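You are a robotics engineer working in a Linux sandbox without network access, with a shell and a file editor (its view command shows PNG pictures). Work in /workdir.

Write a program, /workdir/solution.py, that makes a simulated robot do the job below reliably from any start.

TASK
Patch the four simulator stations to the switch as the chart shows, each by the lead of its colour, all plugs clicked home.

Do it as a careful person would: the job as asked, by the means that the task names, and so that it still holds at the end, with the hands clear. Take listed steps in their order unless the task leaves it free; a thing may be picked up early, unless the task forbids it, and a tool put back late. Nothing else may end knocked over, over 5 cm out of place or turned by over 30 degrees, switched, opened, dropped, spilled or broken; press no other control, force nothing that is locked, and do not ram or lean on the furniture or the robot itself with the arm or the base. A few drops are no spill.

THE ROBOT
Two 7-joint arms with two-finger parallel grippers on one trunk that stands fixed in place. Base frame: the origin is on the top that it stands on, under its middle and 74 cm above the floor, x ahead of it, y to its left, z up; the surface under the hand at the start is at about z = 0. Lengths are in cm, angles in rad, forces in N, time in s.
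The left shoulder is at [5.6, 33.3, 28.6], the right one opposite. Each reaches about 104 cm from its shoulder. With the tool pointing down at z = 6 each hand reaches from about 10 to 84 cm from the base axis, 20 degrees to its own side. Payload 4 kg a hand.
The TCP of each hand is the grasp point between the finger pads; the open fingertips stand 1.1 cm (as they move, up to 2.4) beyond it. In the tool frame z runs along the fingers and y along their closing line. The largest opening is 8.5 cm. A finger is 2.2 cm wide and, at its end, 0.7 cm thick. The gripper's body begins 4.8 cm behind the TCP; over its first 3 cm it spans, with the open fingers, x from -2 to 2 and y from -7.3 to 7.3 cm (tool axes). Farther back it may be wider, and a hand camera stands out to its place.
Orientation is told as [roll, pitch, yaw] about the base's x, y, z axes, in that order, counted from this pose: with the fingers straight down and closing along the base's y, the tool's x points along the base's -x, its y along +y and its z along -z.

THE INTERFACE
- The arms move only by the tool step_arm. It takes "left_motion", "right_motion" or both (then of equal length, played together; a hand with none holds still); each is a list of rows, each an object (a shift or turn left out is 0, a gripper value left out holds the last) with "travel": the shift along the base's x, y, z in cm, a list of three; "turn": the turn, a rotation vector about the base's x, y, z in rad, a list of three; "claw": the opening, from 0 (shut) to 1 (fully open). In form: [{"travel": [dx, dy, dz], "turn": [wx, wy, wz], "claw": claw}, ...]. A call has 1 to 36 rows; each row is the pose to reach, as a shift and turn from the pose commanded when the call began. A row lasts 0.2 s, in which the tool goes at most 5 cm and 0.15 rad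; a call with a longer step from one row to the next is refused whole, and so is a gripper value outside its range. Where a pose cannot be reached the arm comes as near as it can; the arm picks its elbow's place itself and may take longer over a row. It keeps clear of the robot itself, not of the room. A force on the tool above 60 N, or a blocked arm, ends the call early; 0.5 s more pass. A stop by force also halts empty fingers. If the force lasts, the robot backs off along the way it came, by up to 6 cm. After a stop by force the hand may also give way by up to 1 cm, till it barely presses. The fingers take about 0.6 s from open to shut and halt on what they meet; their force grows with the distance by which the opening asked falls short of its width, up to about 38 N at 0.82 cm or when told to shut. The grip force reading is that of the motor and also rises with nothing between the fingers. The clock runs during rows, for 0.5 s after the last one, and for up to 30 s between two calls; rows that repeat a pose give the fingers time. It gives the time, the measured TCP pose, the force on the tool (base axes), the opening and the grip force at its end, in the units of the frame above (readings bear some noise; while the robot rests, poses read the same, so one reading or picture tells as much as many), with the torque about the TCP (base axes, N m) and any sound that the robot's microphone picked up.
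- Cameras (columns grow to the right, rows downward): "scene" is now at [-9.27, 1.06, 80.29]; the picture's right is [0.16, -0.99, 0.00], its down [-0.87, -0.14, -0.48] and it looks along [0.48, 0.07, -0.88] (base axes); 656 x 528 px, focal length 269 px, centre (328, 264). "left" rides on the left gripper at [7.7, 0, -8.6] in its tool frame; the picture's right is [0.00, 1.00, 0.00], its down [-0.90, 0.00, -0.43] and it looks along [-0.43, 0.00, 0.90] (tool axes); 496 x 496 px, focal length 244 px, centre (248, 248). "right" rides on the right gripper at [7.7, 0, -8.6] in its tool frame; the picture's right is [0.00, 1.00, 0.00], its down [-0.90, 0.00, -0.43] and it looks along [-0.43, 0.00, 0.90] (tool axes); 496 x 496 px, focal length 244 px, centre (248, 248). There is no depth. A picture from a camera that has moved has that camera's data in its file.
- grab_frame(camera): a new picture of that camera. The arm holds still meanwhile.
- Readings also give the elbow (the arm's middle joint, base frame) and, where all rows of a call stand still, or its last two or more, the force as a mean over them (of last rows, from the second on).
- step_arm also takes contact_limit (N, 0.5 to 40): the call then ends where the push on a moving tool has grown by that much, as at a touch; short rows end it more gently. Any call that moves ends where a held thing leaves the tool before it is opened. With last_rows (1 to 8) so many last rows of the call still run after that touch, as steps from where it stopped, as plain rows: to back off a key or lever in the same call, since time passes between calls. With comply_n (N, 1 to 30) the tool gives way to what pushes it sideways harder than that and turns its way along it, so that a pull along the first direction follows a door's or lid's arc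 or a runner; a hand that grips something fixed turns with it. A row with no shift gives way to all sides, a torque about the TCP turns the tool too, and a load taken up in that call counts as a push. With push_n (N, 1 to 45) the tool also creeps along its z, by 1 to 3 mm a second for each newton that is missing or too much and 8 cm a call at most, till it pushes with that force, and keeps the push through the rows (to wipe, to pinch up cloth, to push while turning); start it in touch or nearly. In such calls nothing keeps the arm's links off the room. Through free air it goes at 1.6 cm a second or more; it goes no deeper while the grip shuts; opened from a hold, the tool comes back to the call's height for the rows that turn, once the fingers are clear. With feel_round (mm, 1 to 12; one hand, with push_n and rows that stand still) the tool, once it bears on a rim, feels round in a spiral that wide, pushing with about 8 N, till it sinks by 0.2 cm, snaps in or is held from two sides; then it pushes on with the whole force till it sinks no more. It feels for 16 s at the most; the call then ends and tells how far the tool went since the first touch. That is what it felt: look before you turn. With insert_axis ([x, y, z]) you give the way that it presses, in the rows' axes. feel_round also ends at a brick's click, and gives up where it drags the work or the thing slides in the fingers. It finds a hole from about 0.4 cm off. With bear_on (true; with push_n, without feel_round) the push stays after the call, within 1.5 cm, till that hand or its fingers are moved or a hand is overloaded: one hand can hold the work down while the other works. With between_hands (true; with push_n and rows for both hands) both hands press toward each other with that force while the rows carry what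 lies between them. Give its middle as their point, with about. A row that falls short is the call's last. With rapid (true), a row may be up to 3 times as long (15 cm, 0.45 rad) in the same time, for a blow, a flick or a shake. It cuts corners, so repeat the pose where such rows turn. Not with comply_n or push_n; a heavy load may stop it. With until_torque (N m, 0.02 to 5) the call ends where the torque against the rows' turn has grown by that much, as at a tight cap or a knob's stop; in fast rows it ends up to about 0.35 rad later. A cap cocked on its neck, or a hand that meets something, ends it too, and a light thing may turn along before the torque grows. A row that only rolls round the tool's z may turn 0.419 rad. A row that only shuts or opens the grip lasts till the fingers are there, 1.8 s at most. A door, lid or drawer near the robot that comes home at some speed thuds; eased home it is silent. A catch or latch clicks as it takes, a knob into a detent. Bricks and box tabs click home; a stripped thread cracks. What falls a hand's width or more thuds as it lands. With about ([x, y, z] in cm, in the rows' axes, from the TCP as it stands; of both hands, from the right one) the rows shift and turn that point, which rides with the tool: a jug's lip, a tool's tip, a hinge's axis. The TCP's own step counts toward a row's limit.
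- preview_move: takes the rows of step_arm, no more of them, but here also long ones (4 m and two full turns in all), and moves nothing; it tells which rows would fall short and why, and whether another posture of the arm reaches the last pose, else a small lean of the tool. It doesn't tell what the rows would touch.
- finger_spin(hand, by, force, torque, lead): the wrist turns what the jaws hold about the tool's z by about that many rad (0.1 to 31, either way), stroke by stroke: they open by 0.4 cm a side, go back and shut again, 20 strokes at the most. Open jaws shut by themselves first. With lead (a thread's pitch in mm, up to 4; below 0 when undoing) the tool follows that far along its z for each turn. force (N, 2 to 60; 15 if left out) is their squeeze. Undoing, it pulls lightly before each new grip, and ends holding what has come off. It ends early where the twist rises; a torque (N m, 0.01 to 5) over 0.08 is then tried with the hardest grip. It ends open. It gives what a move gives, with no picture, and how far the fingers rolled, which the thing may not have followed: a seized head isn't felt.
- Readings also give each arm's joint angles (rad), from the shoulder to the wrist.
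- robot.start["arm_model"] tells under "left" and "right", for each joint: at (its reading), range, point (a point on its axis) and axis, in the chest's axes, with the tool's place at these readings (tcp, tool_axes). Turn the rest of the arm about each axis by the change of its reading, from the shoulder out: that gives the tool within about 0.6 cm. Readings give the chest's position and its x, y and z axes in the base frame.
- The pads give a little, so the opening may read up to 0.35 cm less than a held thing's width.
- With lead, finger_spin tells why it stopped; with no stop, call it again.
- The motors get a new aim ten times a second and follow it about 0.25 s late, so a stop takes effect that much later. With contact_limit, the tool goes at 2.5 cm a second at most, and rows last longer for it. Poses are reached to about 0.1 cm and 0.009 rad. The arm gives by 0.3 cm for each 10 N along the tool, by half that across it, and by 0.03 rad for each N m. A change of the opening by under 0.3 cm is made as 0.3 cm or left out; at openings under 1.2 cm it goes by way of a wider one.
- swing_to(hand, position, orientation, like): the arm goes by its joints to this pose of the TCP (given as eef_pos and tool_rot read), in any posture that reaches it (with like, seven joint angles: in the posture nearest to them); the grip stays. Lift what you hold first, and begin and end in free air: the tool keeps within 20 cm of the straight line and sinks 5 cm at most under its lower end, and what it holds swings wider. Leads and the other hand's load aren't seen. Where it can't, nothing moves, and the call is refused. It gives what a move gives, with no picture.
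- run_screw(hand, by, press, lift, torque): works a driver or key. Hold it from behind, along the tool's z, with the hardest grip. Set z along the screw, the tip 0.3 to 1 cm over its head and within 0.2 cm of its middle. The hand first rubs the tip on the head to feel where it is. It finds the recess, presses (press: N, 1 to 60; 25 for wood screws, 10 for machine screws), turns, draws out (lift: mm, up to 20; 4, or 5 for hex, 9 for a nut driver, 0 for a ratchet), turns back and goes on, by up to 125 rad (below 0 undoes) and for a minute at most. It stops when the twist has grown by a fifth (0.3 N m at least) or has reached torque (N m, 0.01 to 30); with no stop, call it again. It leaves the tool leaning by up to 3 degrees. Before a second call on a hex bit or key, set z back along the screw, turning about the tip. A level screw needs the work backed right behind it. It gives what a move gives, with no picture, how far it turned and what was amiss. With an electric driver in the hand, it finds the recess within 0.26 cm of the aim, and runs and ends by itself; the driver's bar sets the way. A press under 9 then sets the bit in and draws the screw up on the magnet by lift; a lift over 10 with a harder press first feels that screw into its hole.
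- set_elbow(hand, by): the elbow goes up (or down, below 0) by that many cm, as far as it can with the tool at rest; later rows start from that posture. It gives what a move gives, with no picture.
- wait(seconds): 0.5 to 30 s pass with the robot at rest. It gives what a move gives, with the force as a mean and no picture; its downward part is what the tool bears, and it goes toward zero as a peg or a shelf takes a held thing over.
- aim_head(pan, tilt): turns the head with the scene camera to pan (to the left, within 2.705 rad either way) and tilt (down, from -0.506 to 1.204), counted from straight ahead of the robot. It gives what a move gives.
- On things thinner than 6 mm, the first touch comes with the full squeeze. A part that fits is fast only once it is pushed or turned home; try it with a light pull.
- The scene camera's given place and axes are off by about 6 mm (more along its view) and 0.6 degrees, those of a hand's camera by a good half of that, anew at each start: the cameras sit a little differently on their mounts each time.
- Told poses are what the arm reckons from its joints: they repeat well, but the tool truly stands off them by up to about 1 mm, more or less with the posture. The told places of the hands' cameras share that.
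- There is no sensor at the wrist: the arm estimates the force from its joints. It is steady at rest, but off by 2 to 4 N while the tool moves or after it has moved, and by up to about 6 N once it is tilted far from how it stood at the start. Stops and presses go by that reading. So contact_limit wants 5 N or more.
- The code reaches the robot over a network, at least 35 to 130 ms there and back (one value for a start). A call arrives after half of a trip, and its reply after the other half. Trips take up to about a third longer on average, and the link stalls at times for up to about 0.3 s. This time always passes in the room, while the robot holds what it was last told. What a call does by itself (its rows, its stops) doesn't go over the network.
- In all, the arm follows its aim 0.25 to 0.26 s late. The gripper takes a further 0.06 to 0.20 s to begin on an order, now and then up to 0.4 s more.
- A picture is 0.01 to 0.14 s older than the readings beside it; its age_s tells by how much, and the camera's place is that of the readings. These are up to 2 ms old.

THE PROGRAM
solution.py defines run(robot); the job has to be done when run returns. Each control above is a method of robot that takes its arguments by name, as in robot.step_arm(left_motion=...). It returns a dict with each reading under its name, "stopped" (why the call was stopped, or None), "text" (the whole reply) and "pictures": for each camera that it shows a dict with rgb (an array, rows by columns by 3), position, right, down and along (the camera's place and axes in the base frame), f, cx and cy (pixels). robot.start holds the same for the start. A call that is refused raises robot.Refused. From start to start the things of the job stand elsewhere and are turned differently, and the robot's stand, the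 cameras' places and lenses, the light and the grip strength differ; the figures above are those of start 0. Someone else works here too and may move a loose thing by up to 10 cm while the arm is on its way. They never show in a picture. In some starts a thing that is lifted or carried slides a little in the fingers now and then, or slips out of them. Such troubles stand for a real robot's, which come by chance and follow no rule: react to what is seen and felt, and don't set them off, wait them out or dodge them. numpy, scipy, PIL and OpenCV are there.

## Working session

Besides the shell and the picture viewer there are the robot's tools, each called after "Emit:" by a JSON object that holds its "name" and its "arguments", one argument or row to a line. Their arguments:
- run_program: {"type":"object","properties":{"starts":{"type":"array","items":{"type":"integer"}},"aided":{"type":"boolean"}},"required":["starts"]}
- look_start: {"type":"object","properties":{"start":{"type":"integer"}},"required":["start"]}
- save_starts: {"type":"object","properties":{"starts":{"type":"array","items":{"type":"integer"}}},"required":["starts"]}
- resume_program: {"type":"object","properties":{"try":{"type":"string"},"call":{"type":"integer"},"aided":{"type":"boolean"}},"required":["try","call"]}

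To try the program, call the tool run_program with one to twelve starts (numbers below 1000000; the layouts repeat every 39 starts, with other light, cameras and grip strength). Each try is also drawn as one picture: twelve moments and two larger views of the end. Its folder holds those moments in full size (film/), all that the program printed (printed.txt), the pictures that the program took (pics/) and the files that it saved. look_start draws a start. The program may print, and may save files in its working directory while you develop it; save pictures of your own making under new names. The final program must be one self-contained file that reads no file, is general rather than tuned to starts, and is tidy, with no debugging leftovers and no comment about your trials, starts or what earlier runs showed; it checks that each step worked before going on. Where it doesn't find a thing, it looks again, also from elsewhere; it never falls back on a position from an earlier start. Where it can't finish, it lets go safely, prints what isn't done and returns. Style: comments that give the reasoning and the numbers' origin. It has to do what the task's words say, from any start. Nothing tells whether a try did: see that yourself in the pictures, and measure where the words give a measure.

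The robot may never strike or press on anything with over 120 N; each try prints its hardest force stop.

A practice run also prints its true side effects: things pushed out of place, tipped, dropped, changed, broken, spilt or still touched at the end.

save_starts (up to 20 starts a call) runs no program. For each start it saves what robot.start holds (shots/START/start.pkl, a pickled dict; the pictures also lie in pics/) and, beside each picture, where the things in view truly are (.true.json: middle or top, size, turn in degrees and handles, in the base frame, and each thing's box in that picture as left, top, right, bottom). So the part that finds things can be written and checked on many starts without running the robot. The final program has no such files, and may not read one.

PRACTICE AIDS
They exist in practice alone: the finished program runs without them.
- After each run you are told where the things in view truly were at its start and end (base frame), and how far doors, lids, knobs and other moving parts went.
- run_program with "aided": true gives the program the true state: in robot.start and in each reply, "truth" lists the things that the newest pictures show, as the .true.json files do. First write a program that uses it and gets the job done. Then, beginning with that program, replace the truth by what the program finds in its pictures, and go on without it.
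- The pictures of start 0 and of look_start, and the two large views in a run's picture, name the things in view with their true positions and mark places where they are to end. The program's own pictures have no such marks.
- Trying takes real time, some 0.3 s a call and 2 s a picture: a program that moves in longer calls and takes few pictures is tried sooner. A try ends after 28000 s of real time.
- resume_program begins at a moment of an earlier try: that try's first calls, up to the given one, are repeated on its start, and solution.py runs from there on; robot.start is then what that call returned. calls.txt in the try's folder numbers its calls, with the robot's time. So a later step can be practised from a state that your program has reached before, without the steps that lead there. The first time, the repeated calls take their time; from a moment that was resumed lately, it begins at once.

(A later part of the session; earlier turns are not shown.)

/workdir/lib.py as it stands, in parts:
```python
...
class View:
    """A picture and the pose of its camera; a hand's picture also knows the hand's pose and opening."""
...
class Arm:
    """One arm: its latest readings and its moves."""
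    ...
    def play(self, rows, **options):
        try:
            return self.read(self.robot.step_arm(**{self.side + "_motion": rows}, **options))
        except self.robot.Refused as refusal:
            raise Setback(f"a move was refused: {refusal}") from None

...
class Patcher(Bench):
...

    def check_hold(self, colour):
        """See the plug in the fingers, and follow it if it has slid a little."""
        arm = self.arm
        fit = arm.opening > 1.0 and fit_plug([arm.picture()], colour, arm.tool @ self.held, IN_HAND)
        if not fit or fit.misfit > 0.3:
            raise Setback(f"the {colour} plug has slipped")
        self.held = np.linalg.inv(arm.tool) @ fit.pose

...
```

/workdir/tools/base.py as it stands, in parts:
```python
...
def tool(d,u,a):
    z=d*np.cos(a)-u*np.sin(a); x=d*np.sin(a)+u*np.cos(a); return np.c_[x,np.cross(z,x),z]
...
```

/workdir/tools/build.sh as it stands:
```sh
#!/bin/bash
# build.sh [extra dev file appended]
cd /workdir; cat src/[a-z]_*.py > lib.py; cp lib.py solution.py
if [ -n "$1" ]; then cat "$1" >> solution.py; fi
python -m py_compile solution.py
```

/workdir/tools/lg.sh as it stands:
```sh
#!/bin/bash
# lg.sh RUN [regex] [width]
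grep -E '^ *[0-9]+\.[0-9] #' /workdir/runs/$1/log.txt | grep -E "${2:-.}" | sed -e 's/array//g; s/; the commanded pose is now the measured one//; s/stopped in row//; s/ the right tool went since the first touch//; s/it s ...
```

```bash
cd /workdir; for s in 0 1 13 18; do echo == $s; tools/lg.sh 013_start$s 'check_hold|FEEL|push_n|close_on|DONE' 230 | awk '/close_on/{c=$0} /check_hold/{h=$0} /FEEL/{split(c,a," "); print a[6], h; print "     ", $0}' | sed -e 's/check_hold//; s/step_arm FEEL 5 ([a-z]* hand)//; s/the left tool went since the first touch//; s/ #[0-9]*//'; done | cut -c1-170
```

```text
== 0
1.40  47.1 v11  tip[0.11 0.02 0.02] lean70.0 mis 0.09 at [37.86 17.76 8.58] T[(([37.8, 17.7, 8.5]), 90, 1, 10.4)]
       52.9 v11 : sank ['the right tool went since the first touch: [-0.16, 0.02, -1.06]', 'heard: snap'] [([-1.3, 0.5, -1.4])]
1.40  86.7 v17  tip[0.13 0.09 0.53] lean70.2 mis 0.11 at [37.74 3.81 8.63] T[(([37.6, 3.9, 8.5]), -168, 3, 10.4)]
       106.1 v17 step_arm FEEL None ['the right tool went since the first touch: [0.55, -0.87, -0.25]'] [([-1.1, 3.1, 4.6])]
1.40  308.1 v52  tip[0.06 0.04 0.17] lean62.2 mis 0.14 at [37.75 10.89 8.62] T[(([37.7, 10.9, 8.5]), 91, 0, 10.4)]
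       313.8 v52 : sank ['the right tool went since the first touch: [-0.18, -0.03, -1.05]', 'heard: snap'] [([ 0.3, -0.3, -0.4])]
1.40  498.8 v88  tip[ 0.04 -0.01 0.28] lean61.9 mis 0.15 at [37.61 -1.84 8.49] T[(([37.5, -1.9, 8.4]), 89, 2, 10.2)]
       504.7 v88 : sank ['the right tool went since the first touch: [-0.19, -0.06, -1.07]', 'heard: snap'] [([0.9, 0.2, 0.2])]
1.29  607.8 v103  tip[0.07 0.08 0.48] lean38.4 mis 0.09 at [37.69 24.51 8.44] T[(([37.8, 24.5, 8.5]), 90, 1, 10.3)]
       620.4 v103 : sank ['the right tool went since the first touch: [-0.3, -0.31, -1.08]'] [([-0.5, -1.5, 0. ])]
1.31  662.1 v109  tip[-0.03 0.09 0.54] lean38.1 mis 0.11 at [37.8 24.51 8.62] T[(([37.9, 24.3, 8.7]), 90, 6, 10.6)]
       676.7 v109 : sank ['the right tool went since the first touch: [-0.23, -0.02, -1.61]', 'heard: snap'] [([-1.6, -1. , -2.5])]
1.31  718.6 v115  tip[-0. 0.1 0.6] lean38.2 mis 0.11 at [37.81 21.18 8.31] T[(([37.9, 21.1, 8.3]), 90, 7, 10.2)]
       736.4 v115 : sank ['the right tool went since the first touch: [-0.15, -0.1, -0.54]'] [([-0.1, -0.8, -0.2])]
1.40  777.4 v121  tip[ 0.15 -0. 0.49] lean38.0 mis 0.15 at [37.82 21.21 8.48] T[(([37.7, 21.2, 8.5]), -90, 4, 10.4)]
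       787.3 v121 : sank ['the right tool went since the first touch: [-0.51, 0.04, -0.67]'] [([ 1.1, -1.3, -1.5])]
1.45  818.7 v127  tip[0.07 0.01 0.56] lean38.0 mis 0.10 at [37.9 21.17 8.48] T[(([37.8, 21.2, 8.4]), -92, 4, 10.3)]
       824.9 v127 : sank ['the right tool went since the first touch: [-0.26, -0.06, -1.17]', 'heard: snap'] [([ 0.3, 0. , -1.7])]
== 1
1.41  81.9 v16  tip[ 0.42 -0.04 0.69] lean24.1 mis 0.15 at [37.66 13.93 8.43] T[(([37.7, 13.9, 8.4]), 90, 1, 10.2)]
       87.7 v16 : sank [': [-0.17, -0.02, -0.95]', 'heard: snap'] [([0.2, 0.4, 0.8])]
1.41  154.2 v29  tip[0.3 0.02 0.64] lean29.9 mis 0.13 at [37.7 27.87 8.45] T[(([37.6, 27.9, 8.4]), 90, 15, 10.4)]
       171.9 v29 step_arm FEEL None ['the right tool went since the first touch: [-0.85, 0.17, -0.12]'] [([ -1.5, -11.4, 7.8])]
1.31  204.8 v35  tip[ 0.38 -0.05 0.61] lean30.2 mis 0.10 at [37.75 27.85 8.59] T[(([37.7, 27.8, 8.6]), -89, 1, 10.4)]
       210.2 v35 : sank ['the right tool went since the first touch: [0.02, -0.15, -1.2]', 'heard: snap'] [([2.8, 2.2, 2.2])]
1.41  363.6 v61  tip[0.12 0.03 0.6 ] lean38.3 mis 0.30 at [37.71 2.57 8.42] T[(([37.7, 2.6, 8.4]), 90, 4, 10.3)]
       369.1 v61 : sank [': [-0.18, 0.0, -0.61]'] [([ 0.8, 1.3, -0.9])]
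1.41  521.1 v87  tip[0.13 0.04 0.28] lean53.9 mis 0.11 at [37.72 8.31 8.52] T[(([37.7, 8.3, 8.5]), 90, 1, 10.4)]
       526.7 v87 : sank ['the right tool went since the first touch: [-0.25, 0.06, -1.32]', 'heard: snap'] [([1. , 1.3, 1. ])]
1.28  557.6 v93  tip[ 0.1 -0.02 0.43] lean46.2 mis 0.13 at [37.74 34.66 8.47] T[(([37.7, 34.6, 8.4]), -89, 1, 10.3)]
       563.0 v93 : sank ['the right tool went since the first touch: [-0.03, -0.09, -0.54]'] [([ 2. , -0.1, 3.3])]
1.31  603.3 v99  tip[0.18 0.01 0.45] lean45.9 mis 0.12 at [37.76 34.65 8.62] T[(([37.7, 34.6, 8.6]), -90, 1, 10.5)]
       608.5 v99 : sank ['the right tool went since the first touch: [0.02, -0.09, -0.52]'] [([-0.4, 1. , 2.9])]
1.41  785.3 v125  tip[0.37 0.03 0.57] lean30.3 mis 0.17 at [37.7 31.3 8.5] T[(([37.7, 31.2, 8.4]), 90, 1, 10.3)]
       790.9 v125 : sank ['the right tool went since the first touch: [-0.17, 0.02, -0.99]', 'heard: snap'] [([-0.2, 0.4, 0.6])]
1.41  815.5 v131  tip[0.26 0.02 0.65] lean30.4 mis 0.22 at [37.82 -2.93 8.4 ] T[(([37.9, -2.9, 8.3]), 90, 3, 10.2)]
       822.8 v131 : sank ['the right tool went since the first touch: [-0.45, -0.11, -1.31]', 'heard: snap'] [([ 2.4, 2.1, -5.4])]
== 13
1.40  43.6 v11  tip[ 0.04 -0.1 0. ] lean69.9 mis 0.09 at [27.69 22.62 8.55] T[(([27.7, 22.7, 8.5]), 90, 1, 10.4)]
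       48.5 v11 : sank ['the right tool went since the first touch: [-0.13, 0.01, -0.72]'] [([-1.3, 0.2, -2.1])]
1.49  81.5 v17  tip[-0. -0.1 0.08] lean69.9 mis 0.08 at [27.57 22.63 8.39] T[(([27.6, 22.8, 8.4]), 97, 1, 10.2)]
       90.9 v17 : sank ['the right tool went since the first touch: [-0.35, -0.02, -1.11]'] [([-1.3, 1.5, 0.2])]
1.43  121.8 v23  tip[-0.02 -0.04 0.47] lean46.3 mis 0.14 at [27.73 8.76 8.35] T[(([27.2, 9. , 8.3]), 100, 30, 10.3)]
       141.0 v23 step_arm FEEL None ['the right tool went since the first touch: [0.01, -0.05, -0.19]'] [([-1.2, 1. , 7.5])]
1.43  208.8 v38  tip[ 0.19 -0.08 0.57] lean46.0 mis 0.11 at [27.64 8.77 8.47] T[(([27.9, 9. , 8.3]), 99, 3, 10.2)]
       227.7 v38 step_arm FEEL None ['the right tool went since the first touch: [0.12, -0.26, -0.53]'] [([-2.3, 0.3, 7.4])]
1.51  259.5 v44  tip[0.03 0.05 0.46] lean69.8 mis 0.14 at [27.63 22.76 8.59] T[(([27.6, 22.9, 8.5]), 108, 3, 10.4)]
       273.1 v44 : sank ['the right tool went since the first touch: [-0.27, 0.12, -1.38]'] [([-2. , 1. , -0.4])]
1.40  307.0 v50  tip[-0.19 -0.08 0.07] lean70.0 mis 0.11 at [27.61 22.7 8.37] T[(([27.6, 22.8, 8.3]), 90, 1, 10.2)]
       312.2 v50 : sank ['the right tool went since the first touch: [-0.15, 0.0, -0.52]'] [([-1.6, -0.5, -0.3])]
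1.40  343.6 v56  tip[ 0.01 -0.08 0.16] lean62.1 mis 0.12 at [27.63 15.88 8.59] T[(([27.6, 16. , 8.5]), 91, 1, 10.4)]
       349.1 v56 : sank ['the right tool went since the first touch: [-0.17, 0.01, -1.01]', 'heard: snap'] [([-1.2, 0.6, -0.3])]
1.32  380.5 v62  tip[0.15 0.04 0.58] lean38.2 mis 0.30 at [27.81 -2.53 8.46] T[(([27.8, -2.5, 8.4]), -89, 1, 10.3)]
       386.4 v62 : sank ['the right tool went since the first touch: [0.04, 0.19, -1.01]', 'heard: snap'] [([ 1.1, 1.6, -0.2])]
1.40  460.0 v74  tip[-0.15 -0.06 0.43] lean46.1 mis 0.23 at [30.81 3.02 8.38] T[(([30.7, 3.1, 8.4]), 89, 2, 10.3)]
       465.6 v74 : sank [': [-0.23, -0.03, -1.04]', 'heard: snap'] [([ 2.8, -1.1, 0.5])]
1.40  677.1 v122  tip[-0.06 -0.1 0.47] lean45.7 mis 0.26 at [27.67 -8.11 8.47] T[(([27.5, -7.9, 8.4]), 91, 7, 10.3)]
       687.4 v122 : sank [': [-0.17, 0.03, -1.65]', 'heard: snap'] [([ 1.1, -0.9, -1.1])]
1.32  739.0 v133  tip[-0.12 -0.12 0.48] lean46.2 mis 0.20 at [27.93 26.06 8.31] T[(([27.8, 26. , 8.4]), 89, 1, 10.3)]
       746.9 v133 : sank [': [0.0, -0.12, -0.76]'] [([-1.4, 0.3, -0.9])]
1.27  777.2 v139  tip[-0.05 -0.08 0.52] lean46.0 mis 0.19 at [27.98 26.11 8.59] T[(([27.8, 26. , 8.7]), 90, 2, 10.5)]
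       783.7 v139 : sank [': [0.02, 0.06, -0.91]'] [([-0.6, 1.5, 0. ])]
1.32  813.0 v145  tip[ 0.07 -0.09 0.75] lean45.7 mis 0.27 at [27.96 26.08 8.5 ] T[(([27.8, 26.1, 8.6]), 89, 1, 10.4)]
       818.9 v145 : sank [': [0.02, -0.12, -0.77]'] [([ 0.7, 0.5, -1.8])]
== 18
1.40  48.2 v11  tip[-0.04 0.07 0.12] lean70.5 mis 0.08 at [32.79 17.91 8.41] T[(([32.8, 17.9, 8.4]), 90, 3, 10.3)]
       54.5 v11 : sank ['the right tool went since the first touch: [-0.25, 0.04, -1.12]', 'heard: snap'] [([ 1.7, -0.4, 1. ])]
1.40  161.3 v28  tip[ 0.11 -0. 1.07] lean37.8 mis 0.12 at [32.61 3.84 8.52] T[(([32.7, 3.8, 8.5]), 94, 1, 10.4)]
       168.9 v28 : sank [': [0.09, 0.1, -1.47]', 'heard: snap'] [([ 0.3, -1.6, 3.4])]
1.40  225.3 v36  tip[-0.36 0.02 0.12] lean70.0 mis 0.12 at [32.7 11.09 8.16] T[(([32.6, 11.1, 8.1]), 90, 4, 10.0)]
       244.4 v36 step_arm FEEL None ['the right tool went since the first touch: [0.49, 0.27, -0.49]'] [([0. , 4.6, 9. ])]
1.40  333.7 v54  tip[-0.09 0.06 0.34] lean54.1 mis 0.16 at [32.71 11.17 8.45] T[(([32.6, 11.1, 8.5]), -91, 2, 10.4)]
       339.3 v54 : sank ['the right tool went since the first touch: [-0.16, 0.03, -1.01]', 'heard: snap'] [([2.4, 1.4, 2.2])]
1.44  365.6 v60  tip[0.41 0.07 0.65] lean24.4 mis 0.23 at [32.75 -7.24 8.48] T[(([32.8, -7.3, 8.4]), 88, 9, 10.3)]
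       376.0 v60 : sank ['the right tool went since the first touch: [0.19, 0.04, -0.47]'] [([1. , 0.9, 2.9])]
1.40  478.1 v70  tip[-0.08 -0.04 0.38] lean46.2 mis 0.12 at [32.5 -1.72 8.46] T[(([32.5, -1.7, 8.6]), 91, 1, 10.4)]
       483.0 v70 : the arm was blocked (arm near the robot's body) [': [-0.05, -0.01, -0.47]'] [([-0.9, -0.9, 4.3])]
1.44  519.9 v76  tip[0.06 0.03 0.31] lean53.9 mis 0.15 at [ 32.58 -12.98 8.63] T[(([ 32.6, -13. , 8.7]), 91, 1, 10.5)]
       525.3 v76 : sank [': [-0.15, 0.0, -1.04]', 'heard: snap'] [([-0.1, -0.4, 4.2])]
1.33  550.4 v82  tip[-0.05 0.04 0.4 ] lean46.3 mis 0.15 at [35.54 21.28 8.52] T[(([35.5, 21.4, 8.6]), -90, 4, 10.5)]
       556.1 v82 : sank [': [0.0, 0.13, -1.31]', 'heard: snap'] [([ 1.4, -1.7, 3.9])]
```

```bash
cd /workdir && tools/lg.sh 013_start13 . 200 | sed -n '3,12p'; cat > tools/dev_x.py <<'E'

import pickle
def run(robot):
    np.set_printoptions(precision=2,suppress=True,linewidth=200)
    arm=Arm(robot,SIDE); LOG=[]
    def show(tag,r): print(tag,'w',arm.opening,'F',arm.force,r[SIDE+'_ft_torque'],(r['stopped'] or '')[20:70],arm.tool[:3,3],[l[-30:] for l in r['text'].split('\n') if 'heard' in l or 'touch' in l or 'short' in l])
    def pic():
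        r=robot.grab_frame(camera=SIDE); LOG.append(View(r['pictures'][SIDE],np.eye(4),arm.tool,arm.opening))
        T=sorted([t for t in r['truth'] if 'plug' in t['name']],key=lambda t:np.linalg.norm(t['centre']-arm.tool[:3,3]))
        print('   T',[(t['centre'],t['yaw'],t['tilt']) for t in T[:1]])
    print(arm.tool[:3,3],arm.joints); pic()
    for k in range(5):
        show('down',arm.play([{'travel':[0,0,-.1]},{'travel':[0,0,-.2]},{'travel':[0,0,-.2]},{'travel':[0,0,-.2]}]))
        if arm.force[2]>33: break
    pic()
    pickle.dump([(SIDE, dict(rgb=v.rgb, told=v.told, camera=v.camera, focal=v.focal, centre=v.centre, tool=v.tool, opening=v.opening)) for v in LOG], open('views.pkl', 'wb'))
SIDE='right'
E
tools/build.sh tools/dev_x.py
```

```text
 26.8 #18 v7 look_for red ['[21.56 13.25 0.66] nose[-0.08 -1. -0. ] roll0', '[25.68 13.98 0.71] nose[-0.01 -1. -0. ] roll90'] T[(([21.5, 12.7, 0.7]), 175, 90, 1.3), (([25.7, 13.4, 0.7]), 178, 90, 1.3)
 26.8 #18 v7 ranked_routes 2: right port 2 lean 70 roll 0.00 cost 2.9 [-1. -0.] swivel -1.5
 32.3 #21 v8 look_again [21.57 13.23 0.65] nose[-0.09 -1. -0. ] roll0 mis 0.12
 34.1 #23 v9 look_again [21.58 13.23 0.65] nose[-0.09 -1. -0. ] roll-0 mis 0.14
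 37.3 #25 v9 close_on w 1.40 tip[-0.03 -0. -0. ] lean69.9
 38.9 #27 v10 check_hold tip[-0.07 -0.06 0. ] lean69.8 mis 0.06 at [21.5 12.52 9.14] T[(([21.5, 12.7, 9.2]), 175, 90, 9.8)]
 43.6 #29 v11 check_hold tip[ 0.04 -0.1 0. ] lean69.9 mis 0.09 at [27.69 22.62 8.55] T[(([27.7, 22.7, 8.5]), 90, 1, 10.4)]
 48.5 #31 v11 step_arm FEEL 5 (right hand): sank ['the right tool went since the first touch: [-0.13, 0.01, -0.72]'] [([-1.3, 0.2, -2.1])]
 49.9 #32 v11 SETBACK in push_home : the red plug did not click home mis 0.09
 65.3 #41 v13 look_for red ['[21.84 13.19 1.08] nose[-0.31 -0.93 -0.2 ] roll4', '[25.95 12.85 0.65] nose[ 0.02 -1. -0. ] roll0'] T[(([21.6, 12.7, 0.8]), 162, 78, 1.9), (([25.9, 12.3, 0.7]), 180, 90, 1
```

Emit:
{"name": "resume_program", "arguments": {
  "try": "013_start13",
  "call": 31,
  "aided": true
}}

```text
start 13: the program ran to its end; ended at 56 s after 7 calls; force stops 0; side effects: net lead red a is still touched; picture: runs/014_start13/film.png
truly, at the start (base frame, cm): red patch lead middle [23.9, 26.5, 0.4]; red network plug middle [21.5, 12.7, 0.7], turned 175.0 degrees; red network plug middle [25.7, 13.4, 0.7], turned 178.0 degrees; yellow patch lead middle [21.1, -12.3, 0.3]; yellow network plug middle [18.5, 1.2, 0.7], turned 2.0 degrees; yellow network plug middle [22.7, 1.4, 0.7], turned 2.0 degrees; green patch lead middle [18.7, 27.0, 0.3]; green network plug middle [10.5, 16.2, 0.7], turned 152.0 degrees; green network plug middle [14.1, 14.0, 0.7], turned 158.0 degrees; purple patch lead middle [16.1, -7.0, 0.4]; purple network plug middle [8.4, 4.3, 0.7], turned 25.0 degrees; purple network plug middle [12.2, 6.1, 0.7], turned 25.0 degrees; patch chart middle [51.4, 5.9, 13.3], turned -88.0 degrees
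truly, at the end (base frame, cm): red patch lead middle [30.6, 27.6, 4.6]; red network plug middle [31.6, 22.8, 7.2], turned 89.0 degrees; red network plug middle [26.9, 12.7, 0.8], turned 164.0 degrees; yellow patch lead middle [21.1, -12.3, 0.3]; yellow network plug middle [18.5, 1.2, 0.7], turned 2.0 degrees; yellow network plug middle [22.7, 1.4, 0.7], turned 2.0 degrees; green patch lead middle [18.7, 27.0, 0.3]; green network plug middle [10.5, 16.2, 0.7], turned 152.0 degrees; purple patch lead middle [16.1, -7.0, 0.4]; purple network plug middle [8.4, 4.3, 0.7], turned 25.0 degrees; purple network plug middle [12.2, 6.1, 0.7], turned 25.0 degrees; patch chart middle [51.4, 5.9, 13.3], turned -88.0 degrees
[29.31 22.81  8.59] [ 1.53  1.22 -0.28  1.35  1.49  1.57  0.55]
   T [([31.6, 22.8, 7.2], 89.0, 2)]
down w 1.4 F [-1.7 -1.1  1.2] [-0.27, -0.17, 0.09]  [29.3  22.81  8.58] []
down w 1.4 F [-2.4 -2.1  4.4] [-0.3, -0.19, 0.11]  [29.29 22.81  8.57] []
down w 1.4 F [-2.9 -3.3  7.2] [-0.34, -0.26, 0.11]  [29.28 22.81  8.56] []
down w 1.4 F [-3.3 -4.4 10.1] [-0.37, -0.3, 0.11]  [29.27 22.81  8.55] []
down w 1.4 F [-3.5 -4.8 11.9] [-0.36, -0.29, 0.1]  [29.27 22.82  8.54] []
   T [([31.6, 22.8, 7.2], 89.0, 3)]
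```

```bash
cd /workdir && sed -i "s/for k in range(5):/for k in range(9):/; s/{'travel':\[0,0,-.1\]},{'travel':\[0,0,-.2\]},{'travel':\[0,0,-.2\]},{'travel':\[0,0,-.2\]}/{'travel':[0,0,-.2]},{'travel':[0,0,-.35]},{'travel':[0,0,-.35]}/; s/if arm.force\[2\]>33: break/if arm.force[2]>38: break/" tools/dev_x.py && tools/build.sh tools/dev_x.py
```

```text
(no output)
```

Emit:
{"name": "resume_program", "arguments": {
  "try": "013_start13",
  "call": 31,
  "aided": true
}}

```text
start 13: the program ran to its end; ended at 59 s after 11 calls; force stops 0; side effects: net lead red a is still touched; picture: runs/015_start13/film.png
truly, at the start (base frame, cm): red patch lead middle [23.9, 26.5, 0.4]; red network plug middle [21.5, 12.7, 0.7], turned 175.0 degrees; red network plug middle [25.7, 13.4, 0.7], turned 178.0 degrees; yellow patch lead middle [21.1, -12.3, 0.3]; yellow network plug middle [18.5, 1.2, 0.7], turned 2.0 degrees; yellow network plug middle [22.7, 1.4, 0.7], turned 2.0 degrees; green patch lead middle [18.7, 27.0, 0.3]; green network plug middle [10.5, 16.2, 0.7], turned 152.0 degrees; green network plug middle [14.1, 14.0, 0.7], turned 158.0 degrees; purple patch lead middle [16.1, -7.0, 0.4]; purple network plug middle [8.4, 4.3, 0.7], turned 25.0 degrees; purple network plug middle [12.2, 6.1, 0.7], turned 25.0 degrees; patch chart middle [51.4, 5.9, 13.3], turned -88.0 degrees
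truly, at the end (base frame, cm): red patch lead middle [30.6, 27.6, 4.4]; red network plug middle [31.7, 22.8, 6.7], turned 88.0 degrees; red network plug middle [26.9, 12.7, 0.8], turned 164.0 degrees; yellow patch lead middle [21.1, -12.3, 0.3]; yellow network plug middle [18.5, 1.2, 0.7], turned 2.0 degrees; yellow network plug middle [22.7, 1.4, 0.7], turned 2.0 degrees; green patch lead middle [18.7, 27.0, 0.3]; purple patch lead middle [16.1, -7.0, 0.4]; purple network plug middle [8.4, 4.3, 0.7], turned 25.0 degrees; purple network plug middle [12.2, 6.1, 0.7], turned 25.0 degrees; patch chart middle [51.4, 5.9, 13.3], turned -88.0 degrees
[29.31 22.81  8.59] [ 1.53  1.22 -0.28  1.35  1.49  1.57  0.55]
   T [([31.6, 22.8, 7.2], 89.0, 2)]
down w 1.4 F [-2.  -1.6  2.3] [-0.28, -0.18, 0.12]  [29.3  22.81  8.58] []
down w 1.4 F [-3.2 -3.9  8.3] [-0.35, -0.24, 0.13]  [29.28 22.82  8.56] []
down w 1.4 F [-3.9 -5.3 13. ] [-0.39, -0.35, 0.08]  [29.28 22.82  8.54] []
down w 1.4 F [-4.8 -7.  16.8] [-0.42, -0.45, 0.05]  [29.24 22.8   8.53] []
down w 1.4 F [-3.2 -6.2 17.1] [-0.43, -0.26, 0.0]  [29.33 22.82  8.03] ['heard: snap']
down w 1.4 F [-5.  -7.5 21.3] [-0.5, -0.35, -0.07]  [29.33 22.83  8.02] []
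down w 1.4 F [-5.9 -9.4 27.1] [-0.54, -0.47, -0.05]  [29.32 22.87  7.98] []
down w 1.4 F [ -7.5 -11.2  32.9] [-0.71, -0.41, -0.14]  [29.33 22.88  7.94] []
down w 1.4 F [ -8.  -10.8  37.1] [-0.78, -0.44, -0.14]  [29.32 22.88  7.93] []
   T [([31.7, 22.8, 6.7], 88.0, 2)]
```

```bash
cd /workdir; tools/lg.sh 013_start18 'SETBACK|ranked|route_to|blocked|DONE|survey|PREVIEW' 210 | cut -c1-210
```

```text
 13.7 #9 v3 survey right [36.71 11.08] (1.0s)
 23.9 #17 v7 ranked_routes 5: right port 2 lean 70 roll 0.00 cost 2.7 [-1. 0.] swivel -1.8
 58.3 #35 v11 push_home DONE red 2 seat[-1. 0.]
 67.9 #41 v13 ranked_routes none
 67.9 #41 v13 route_to_spot 1: right port None lean 80 roll 0.20 cost 0.8 [28.71 13.9 0.65] nose[-0.38 -0.92 0. ] roll0 swivel 0.1
 95.8 #59 v18 ranked_routes 1: left port 5 lean 38 roll 0.37 cost 11.6 [0. 1.] swivel -2.5
 120.7 #72 v22 survey left [36.57 11.04] (1.1s)
 126.7 #77 v24 ranked_routes 1: left port 5 lean 38 roll 0.37 cost 11.5 [-0. 1.] swivel -2.5
 174.1 #100 v28 push_home DONE red 5 seat[-0. 1.]
 183.1 #106 v30 ranked_routes 3: right port 4 lean 70 roll 0.00 cost 4.4 [-1. 0.] swivel -1.6
 199.6 #111 v30 swing_to {'hand': 'right'} stopped (right hand): the arm was blocked (hand on something outside) [] []
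 199.6 #111 v30 SETBACK in look_for : the right arm was stopped: stopped (right hand): the arm was blocked (hand on something outside) mis 0.12
 207.6 #117 v32 ranked_routes 4: right port 4 lean 70 roll 0.00 cost 3.1 [-1. 0.] swivel -1.6
 245.8 #131 v36 SETBACK in push_home : the green plug did not click home mis 0.12
 261.2 #140 v38 ranked_routes 14: right port 4 lean 62 roll -0.20 cost 2.6 [-1. 0.] swivel -1.6 (1.2s)
 272.5 #147 v40 SETBACK in close_on : the fingers closed to 1.92 cm, not on the green boot alone mis 0.09
 282.5 #155 v42 ranked_routes 16: right port 4 lean 54 roll 0.00 cost -1.6 [-1. 0.] swivel -0.7 (1.3s)
 294.3 #163 v44 SETBACK in pick_up : the right arm was stopped: 5 (right hand): the held thing left the tool mis 0.14
 300.5 #169 v46 ranked_routes 15: right port 4 lean 54 roll -0.00 cost -1.8 [-1. 0.] swivel -0.7 (1.1s)
 311.8 #177 v48 SETBACK in pick_up : the right arm was stopped: 5 (right hand): the held thing left the tool mis 0.13
 317.9 #183 v50 ranked_routes 16: right port 4 lean 54 roll 0.00 cost -2.0 [-1. 0.] swivel -0.7 (1.2s)
 344.5 #200 v54 push_home DONE green 4 seat[-1. 0.]
 351.2 #204 v56 ranked_routes 9: right port 7 lean 24 roll -0.07 cost 2.0 [-1. 0.] swivel -0.1
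 377.4 #218 v60 SETBACK in push_home : the green plug did not click home mis 0.23
 390.9 #226 v62 ranked_routes 13: left port 6 lean 46 roll 0.00 cost 1.2 [-1. -0.] swivel 1.5 (1.1s)
 404.9 #230 v62 swing_to {'hand': 'left'} stopped (left hand): the arm was blocked (hand on something outside) [] []
 404.9 #230 v62 SETBACK in look_for : the left arm was stopped: stopped (left hand): the arm was blocked (hand on something outside) mis 0.10
 407.4 #232 v62 swing_to {'hand': 'left'} stopped (left hand): the arm was blocked (hand on something outside) [] []
 407.4 #232 v62 SETBACK in look_for : the left arm was stopped: stopped (left hand): the arm was blocked (hand on something outside) mis 0.10
 409.9 #234 v62 swing_to {'hand': 'left'} stopped (left hand): the arm was blocked (hand on something outside) [] []
 409.9 #234 v62 SETBACK in look_for : the left arm was stopped: stopped (left hand): the arm was blocked (hand on something outside) mis 0.10
 412.5 #236 v62 swing_to {'hand': 'left'} stopped (left hand): the arm was blocked (hand on something outside) [] []
 412.5 #236 v62 SETBACK in look_for : the left arm was stopped: stopped (left hand): the arm was blocked (hand on something outside) mis 0.10
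 416.0 #238 v62 swing_to {'hand': 'left'} stopped (left hand): the arm was blocked (hand on something outside) [] []
 416.0 #238 v62 SETBACK in look_for : the left arm was stopped: stopped (left hand): the arm was blocked (hand on something outside) mis 0.10
 426.8 #244 v64 ranked_routes 15: left port 6 lean 46 roll 0.00 cost 1.3 [-1. -0.] swivel 1.5 (1.3s)
 436.0 #246 v64 SETBACK in come_over : a swing was refused: it found no way there; nothing moved mis 0.10
 444.5 #252 v66 ranked_routes 13: left port 6 lean 46 roll -0.00 cost 1.3 [-1. -0.] swivel 1.5 (1.2s)
 483.0 #270 v70 step_arm FEEL 5 (left hand): the arm was blocked (arm near the robot's body) ['the left tool went since the first touch: [-0.05, -0.01, -0.47]'] [([-0.9, -0.9, 4.3])]
 484.4 #271 v70 SETBACK in push_home : the yellow plug did not click home mis 0.12
 500.3 #280 v72 ranked_routes 13: left port 8 lean 54 roll -0.00 cost -0.8 [-1. -0.] swivel 2.1 (1.0s)
 528.9 #297 v76 push_home DONE purple 8 seat[-1. -0.]
 534.7 #301 v78 ranked_routes 4: left port 1 lean 46 roll -0.00 cost 3.3 [-0. 1.] swivel -0.4
 561.4 #318 v82 push_home DONE purple 1 seat[-0. 1.]
```

View /workdir/runs/013_start18/film.png

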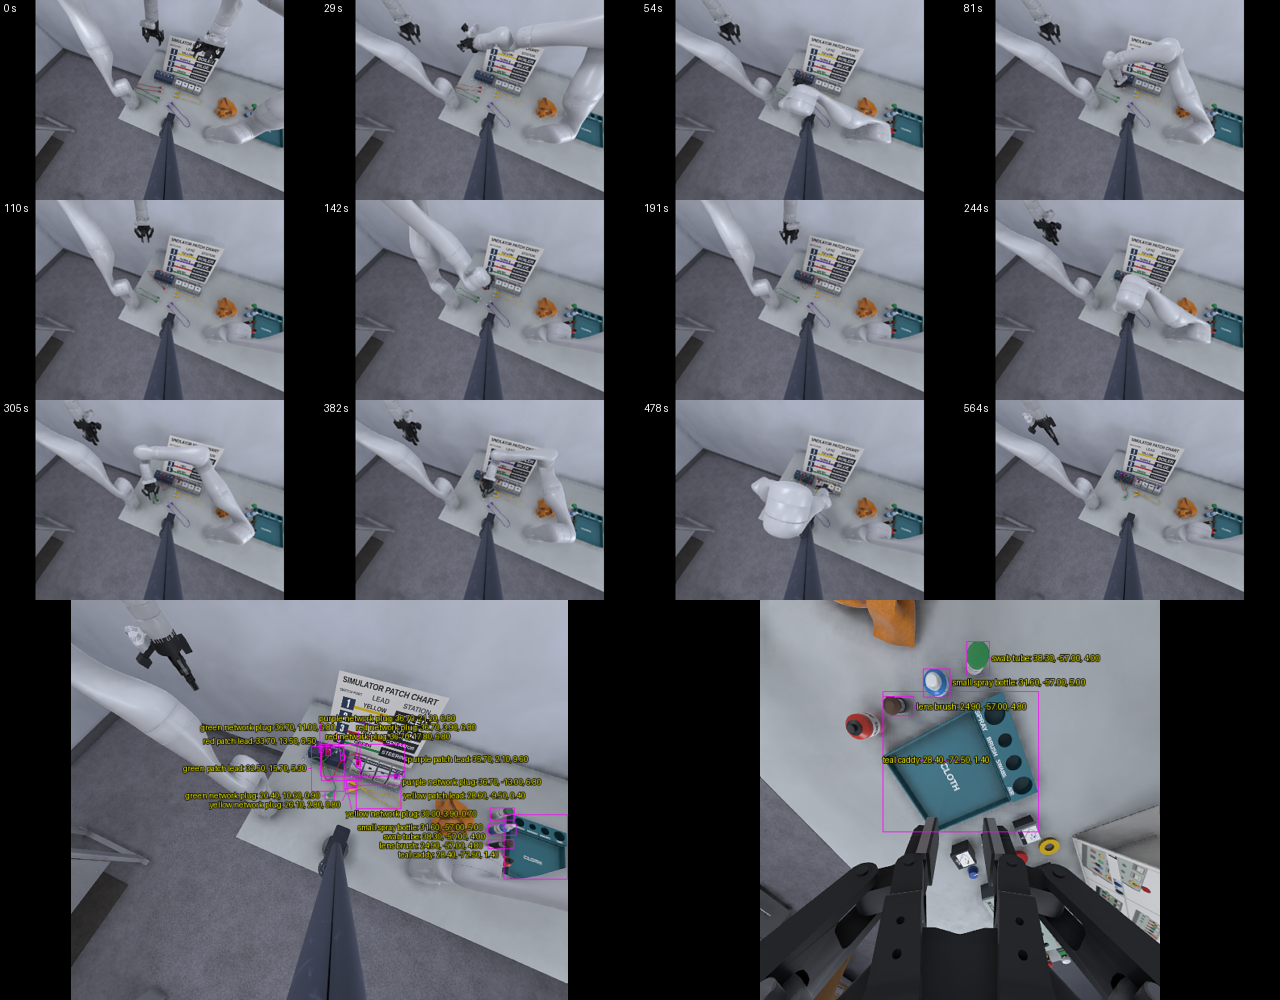

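```bash
cd /workdir && ls && wc -l src/*.py && cat src/a_head.py
```

```text
__pycache__
lib.py
pics
rough.pkl
runs
shots
solution.py
src
start0
tools
v
  115 src/a_head.py
  211 src/b_plan.py
  195 src/c_route.py
  166 src/d_arm.py
  105 src/e_rail.py
  106 src/f_chart.py
  144 src/g_plug.py
  126 src/h_bench.py
  243 src/i_job.py
 1411 total
"""Patch the simulator stations to the switch as the chart shows.

The plugs lie flat and the ports face up.  A plug is therefore held with the
hand leaning back over its cord, so that a quarter turn stands it upright with
the hand leaning toward the robot, clear of the chart.  Where the plug lies so
that no arm can lean that way, it is first lifted from above, laid on a free
spot and gripped anew there.  Lengths are in cm, angles in rad, forces in N.
"""
from collections import namedtuple
from functools import cached_property
from itertools import combinations, islice, product

import cv2
import numpy as np
from scipy import ndimage
from scipy.optimize import least_squares
from scipy.spatial.transform import Rotation

X, Y, Z = np.eye(3)
TOOL_DOWN = np.diag([-1.0, 1.0, -1.0])      # tool axes at roll = pitch = yaw = 0

# The plug, measured in close pictures.  Its frame sits in the middle of the
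# coloured boot: x toward the nose, y across the fingers, z out of the top face.
BOOT_HALF = np.array([1.2, 0.70, 0.65])
NOSE_LENGTH = 1.3
RELIEF_LENGTH = 1.1                         # the cone between boot and cord
CORD_RADIUS = 0.18
TETHER = 37.0                               # a 44 cm cord, less the bends at its ends

# The boxes on the rail, triangulated with the hand cameras.  The rail's frame lies
# on the bench under the switch's last port: x toward the chart, y along the row.
BOX_TOP = 6.24
BOX_FRONT, BOX_BACK = 2.3, 4.9              # from the row of ports
SWITCH_PITCH, STATION_PITCH, SWITCH_TO_STATION = 3.4, 5.6, 7.2
SWITCH_PORTS, STATIONS = 5, 4
PORT_OFFSETS = np.r_[SWITCH_PITCH * np.arange(SWITCH_PORTS)[::-1],
                     -SWITCH_TO_STATION - STATION_PITCH * np.arange(STATIONS)]
RAIL_LEFT, RAIL_RIGHT = PORT_OFFSETS[0] + 2.0, PORT_OFFSETS[-1] - 2.7
CHART_SLOPE, CHART_HEIGHT = 0.586, 26.5      # the chart leans back by 30 degrees

# The finger, from the robot's description.
FINGER_REACH, FINGER_HALF_WIDTH, FULL_OPENING = 2.4, 1.1, 8.5
TIP_GAP = 0.3                               # the fingers pass over a cord without pressing it


class Setback(Exception):
    """A step did not work out; the caller lets go, looks again and retries."""


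def unit(v):
    return v / np.linalg.norm(v, axis=-1, keepdims=True)


def turn(vector):
    return Rotation.from_rotvec(vector).as_matrix()


def turn_between(a, b):
    """Rotation vector (base axes) that takes the axes of a into those of b."""
    return Rotation.from_matrix(b[..., :3, :3] @ np.swapaxes(a[..., :3, :3], -1, -2)).as_rotvec()


def pose(position, axes):
    """4 x 4 pose(s) from position(s) and 3 x 3 axes."""
    position, axes = np.asarray(position, float), np.asarray(axes, float)
    out = np.zeros(np.broadcast_shapes(position.shape[:-1], axes.shape[:-2]) + (4, 4))
    out[..., :3, :3], out[..., :3, 3], out[..., 3, 3] = axes, position, 1.0
    return out


def shifted(poses, by):
    return pose(poses[..., :3, 3] + by, poses[..., :3, :3])


def placed(frame, points):
    """Points given in a frame, in the base's axes."""
    return np.asarray(points, float) @ frame[:3, :3].T + frame[:3, 3]


def nudged(frame, change):
    """A pose shifted and turned in its own axes by six numbers."""
    return frame @ pose(change[:3], turn(change[3:]))


def blend(a, b, share):
    """The pose a given share of the way from a to b, straight and turning evenly."""
    position = a[..., :3, 3] + share * (b[..., :3, 3] - a[..., :3, 3])
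    return pose(position, turn(share * turn_between(a, b)) @ a[..., :3, :3])


def steps_between(a, b, shift, angle):
    far = np.linalg.norm(b[..., :3, 3] - a[..., :3, 3], axis=-1).max()
    wide = np.linalg.norm(turn_between(a, b), axis=-1).max()
    return max(1, int(np.ceil(max(far / shift, wide / angle))))


def plug_pose(position, nose, top):
    nose, top = np.broadcast_arrays(np.asarray(nose, float), np.asarray(top, float))
    return pose(position, np.stack([nose, np.cross(top, nose), top], -1))


def grip_pose(lean):
    """The tool's pose in the plug's frame; lean is the angle between fingers and plug.

    The fingers' low corner stays TIP_GAP above the face the plug lies on.  Their
    front corner stays 0.35 behind the boot's front, which ends on the box, unless
    that would take them off the boot: such a steep grip only serves for carrying.
    The camera is on the nose's side and looks down on the plug.
    """
    along = np.array([np.cos(lean), 0.0, -np.sin(lean)])
    camera_side = np.array([np.sin(lean), 0.0, np.cos(lean)])
    half_span = FINGER_HALF_WIDTH * np.sin(lean)
    tip = np.array([max(BOOT_HALF[0] - 0.35 - half_span, 0.0), 0.0,
                    TIP_GAP - BOOT_HALF[2] + FINGER_HALF_WIDTH * abs(np.cos(lean))])
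    return pose(tip - FINGER_REACH * along, np.c_[camera_side, np.cross(along, camera_side), along])
```

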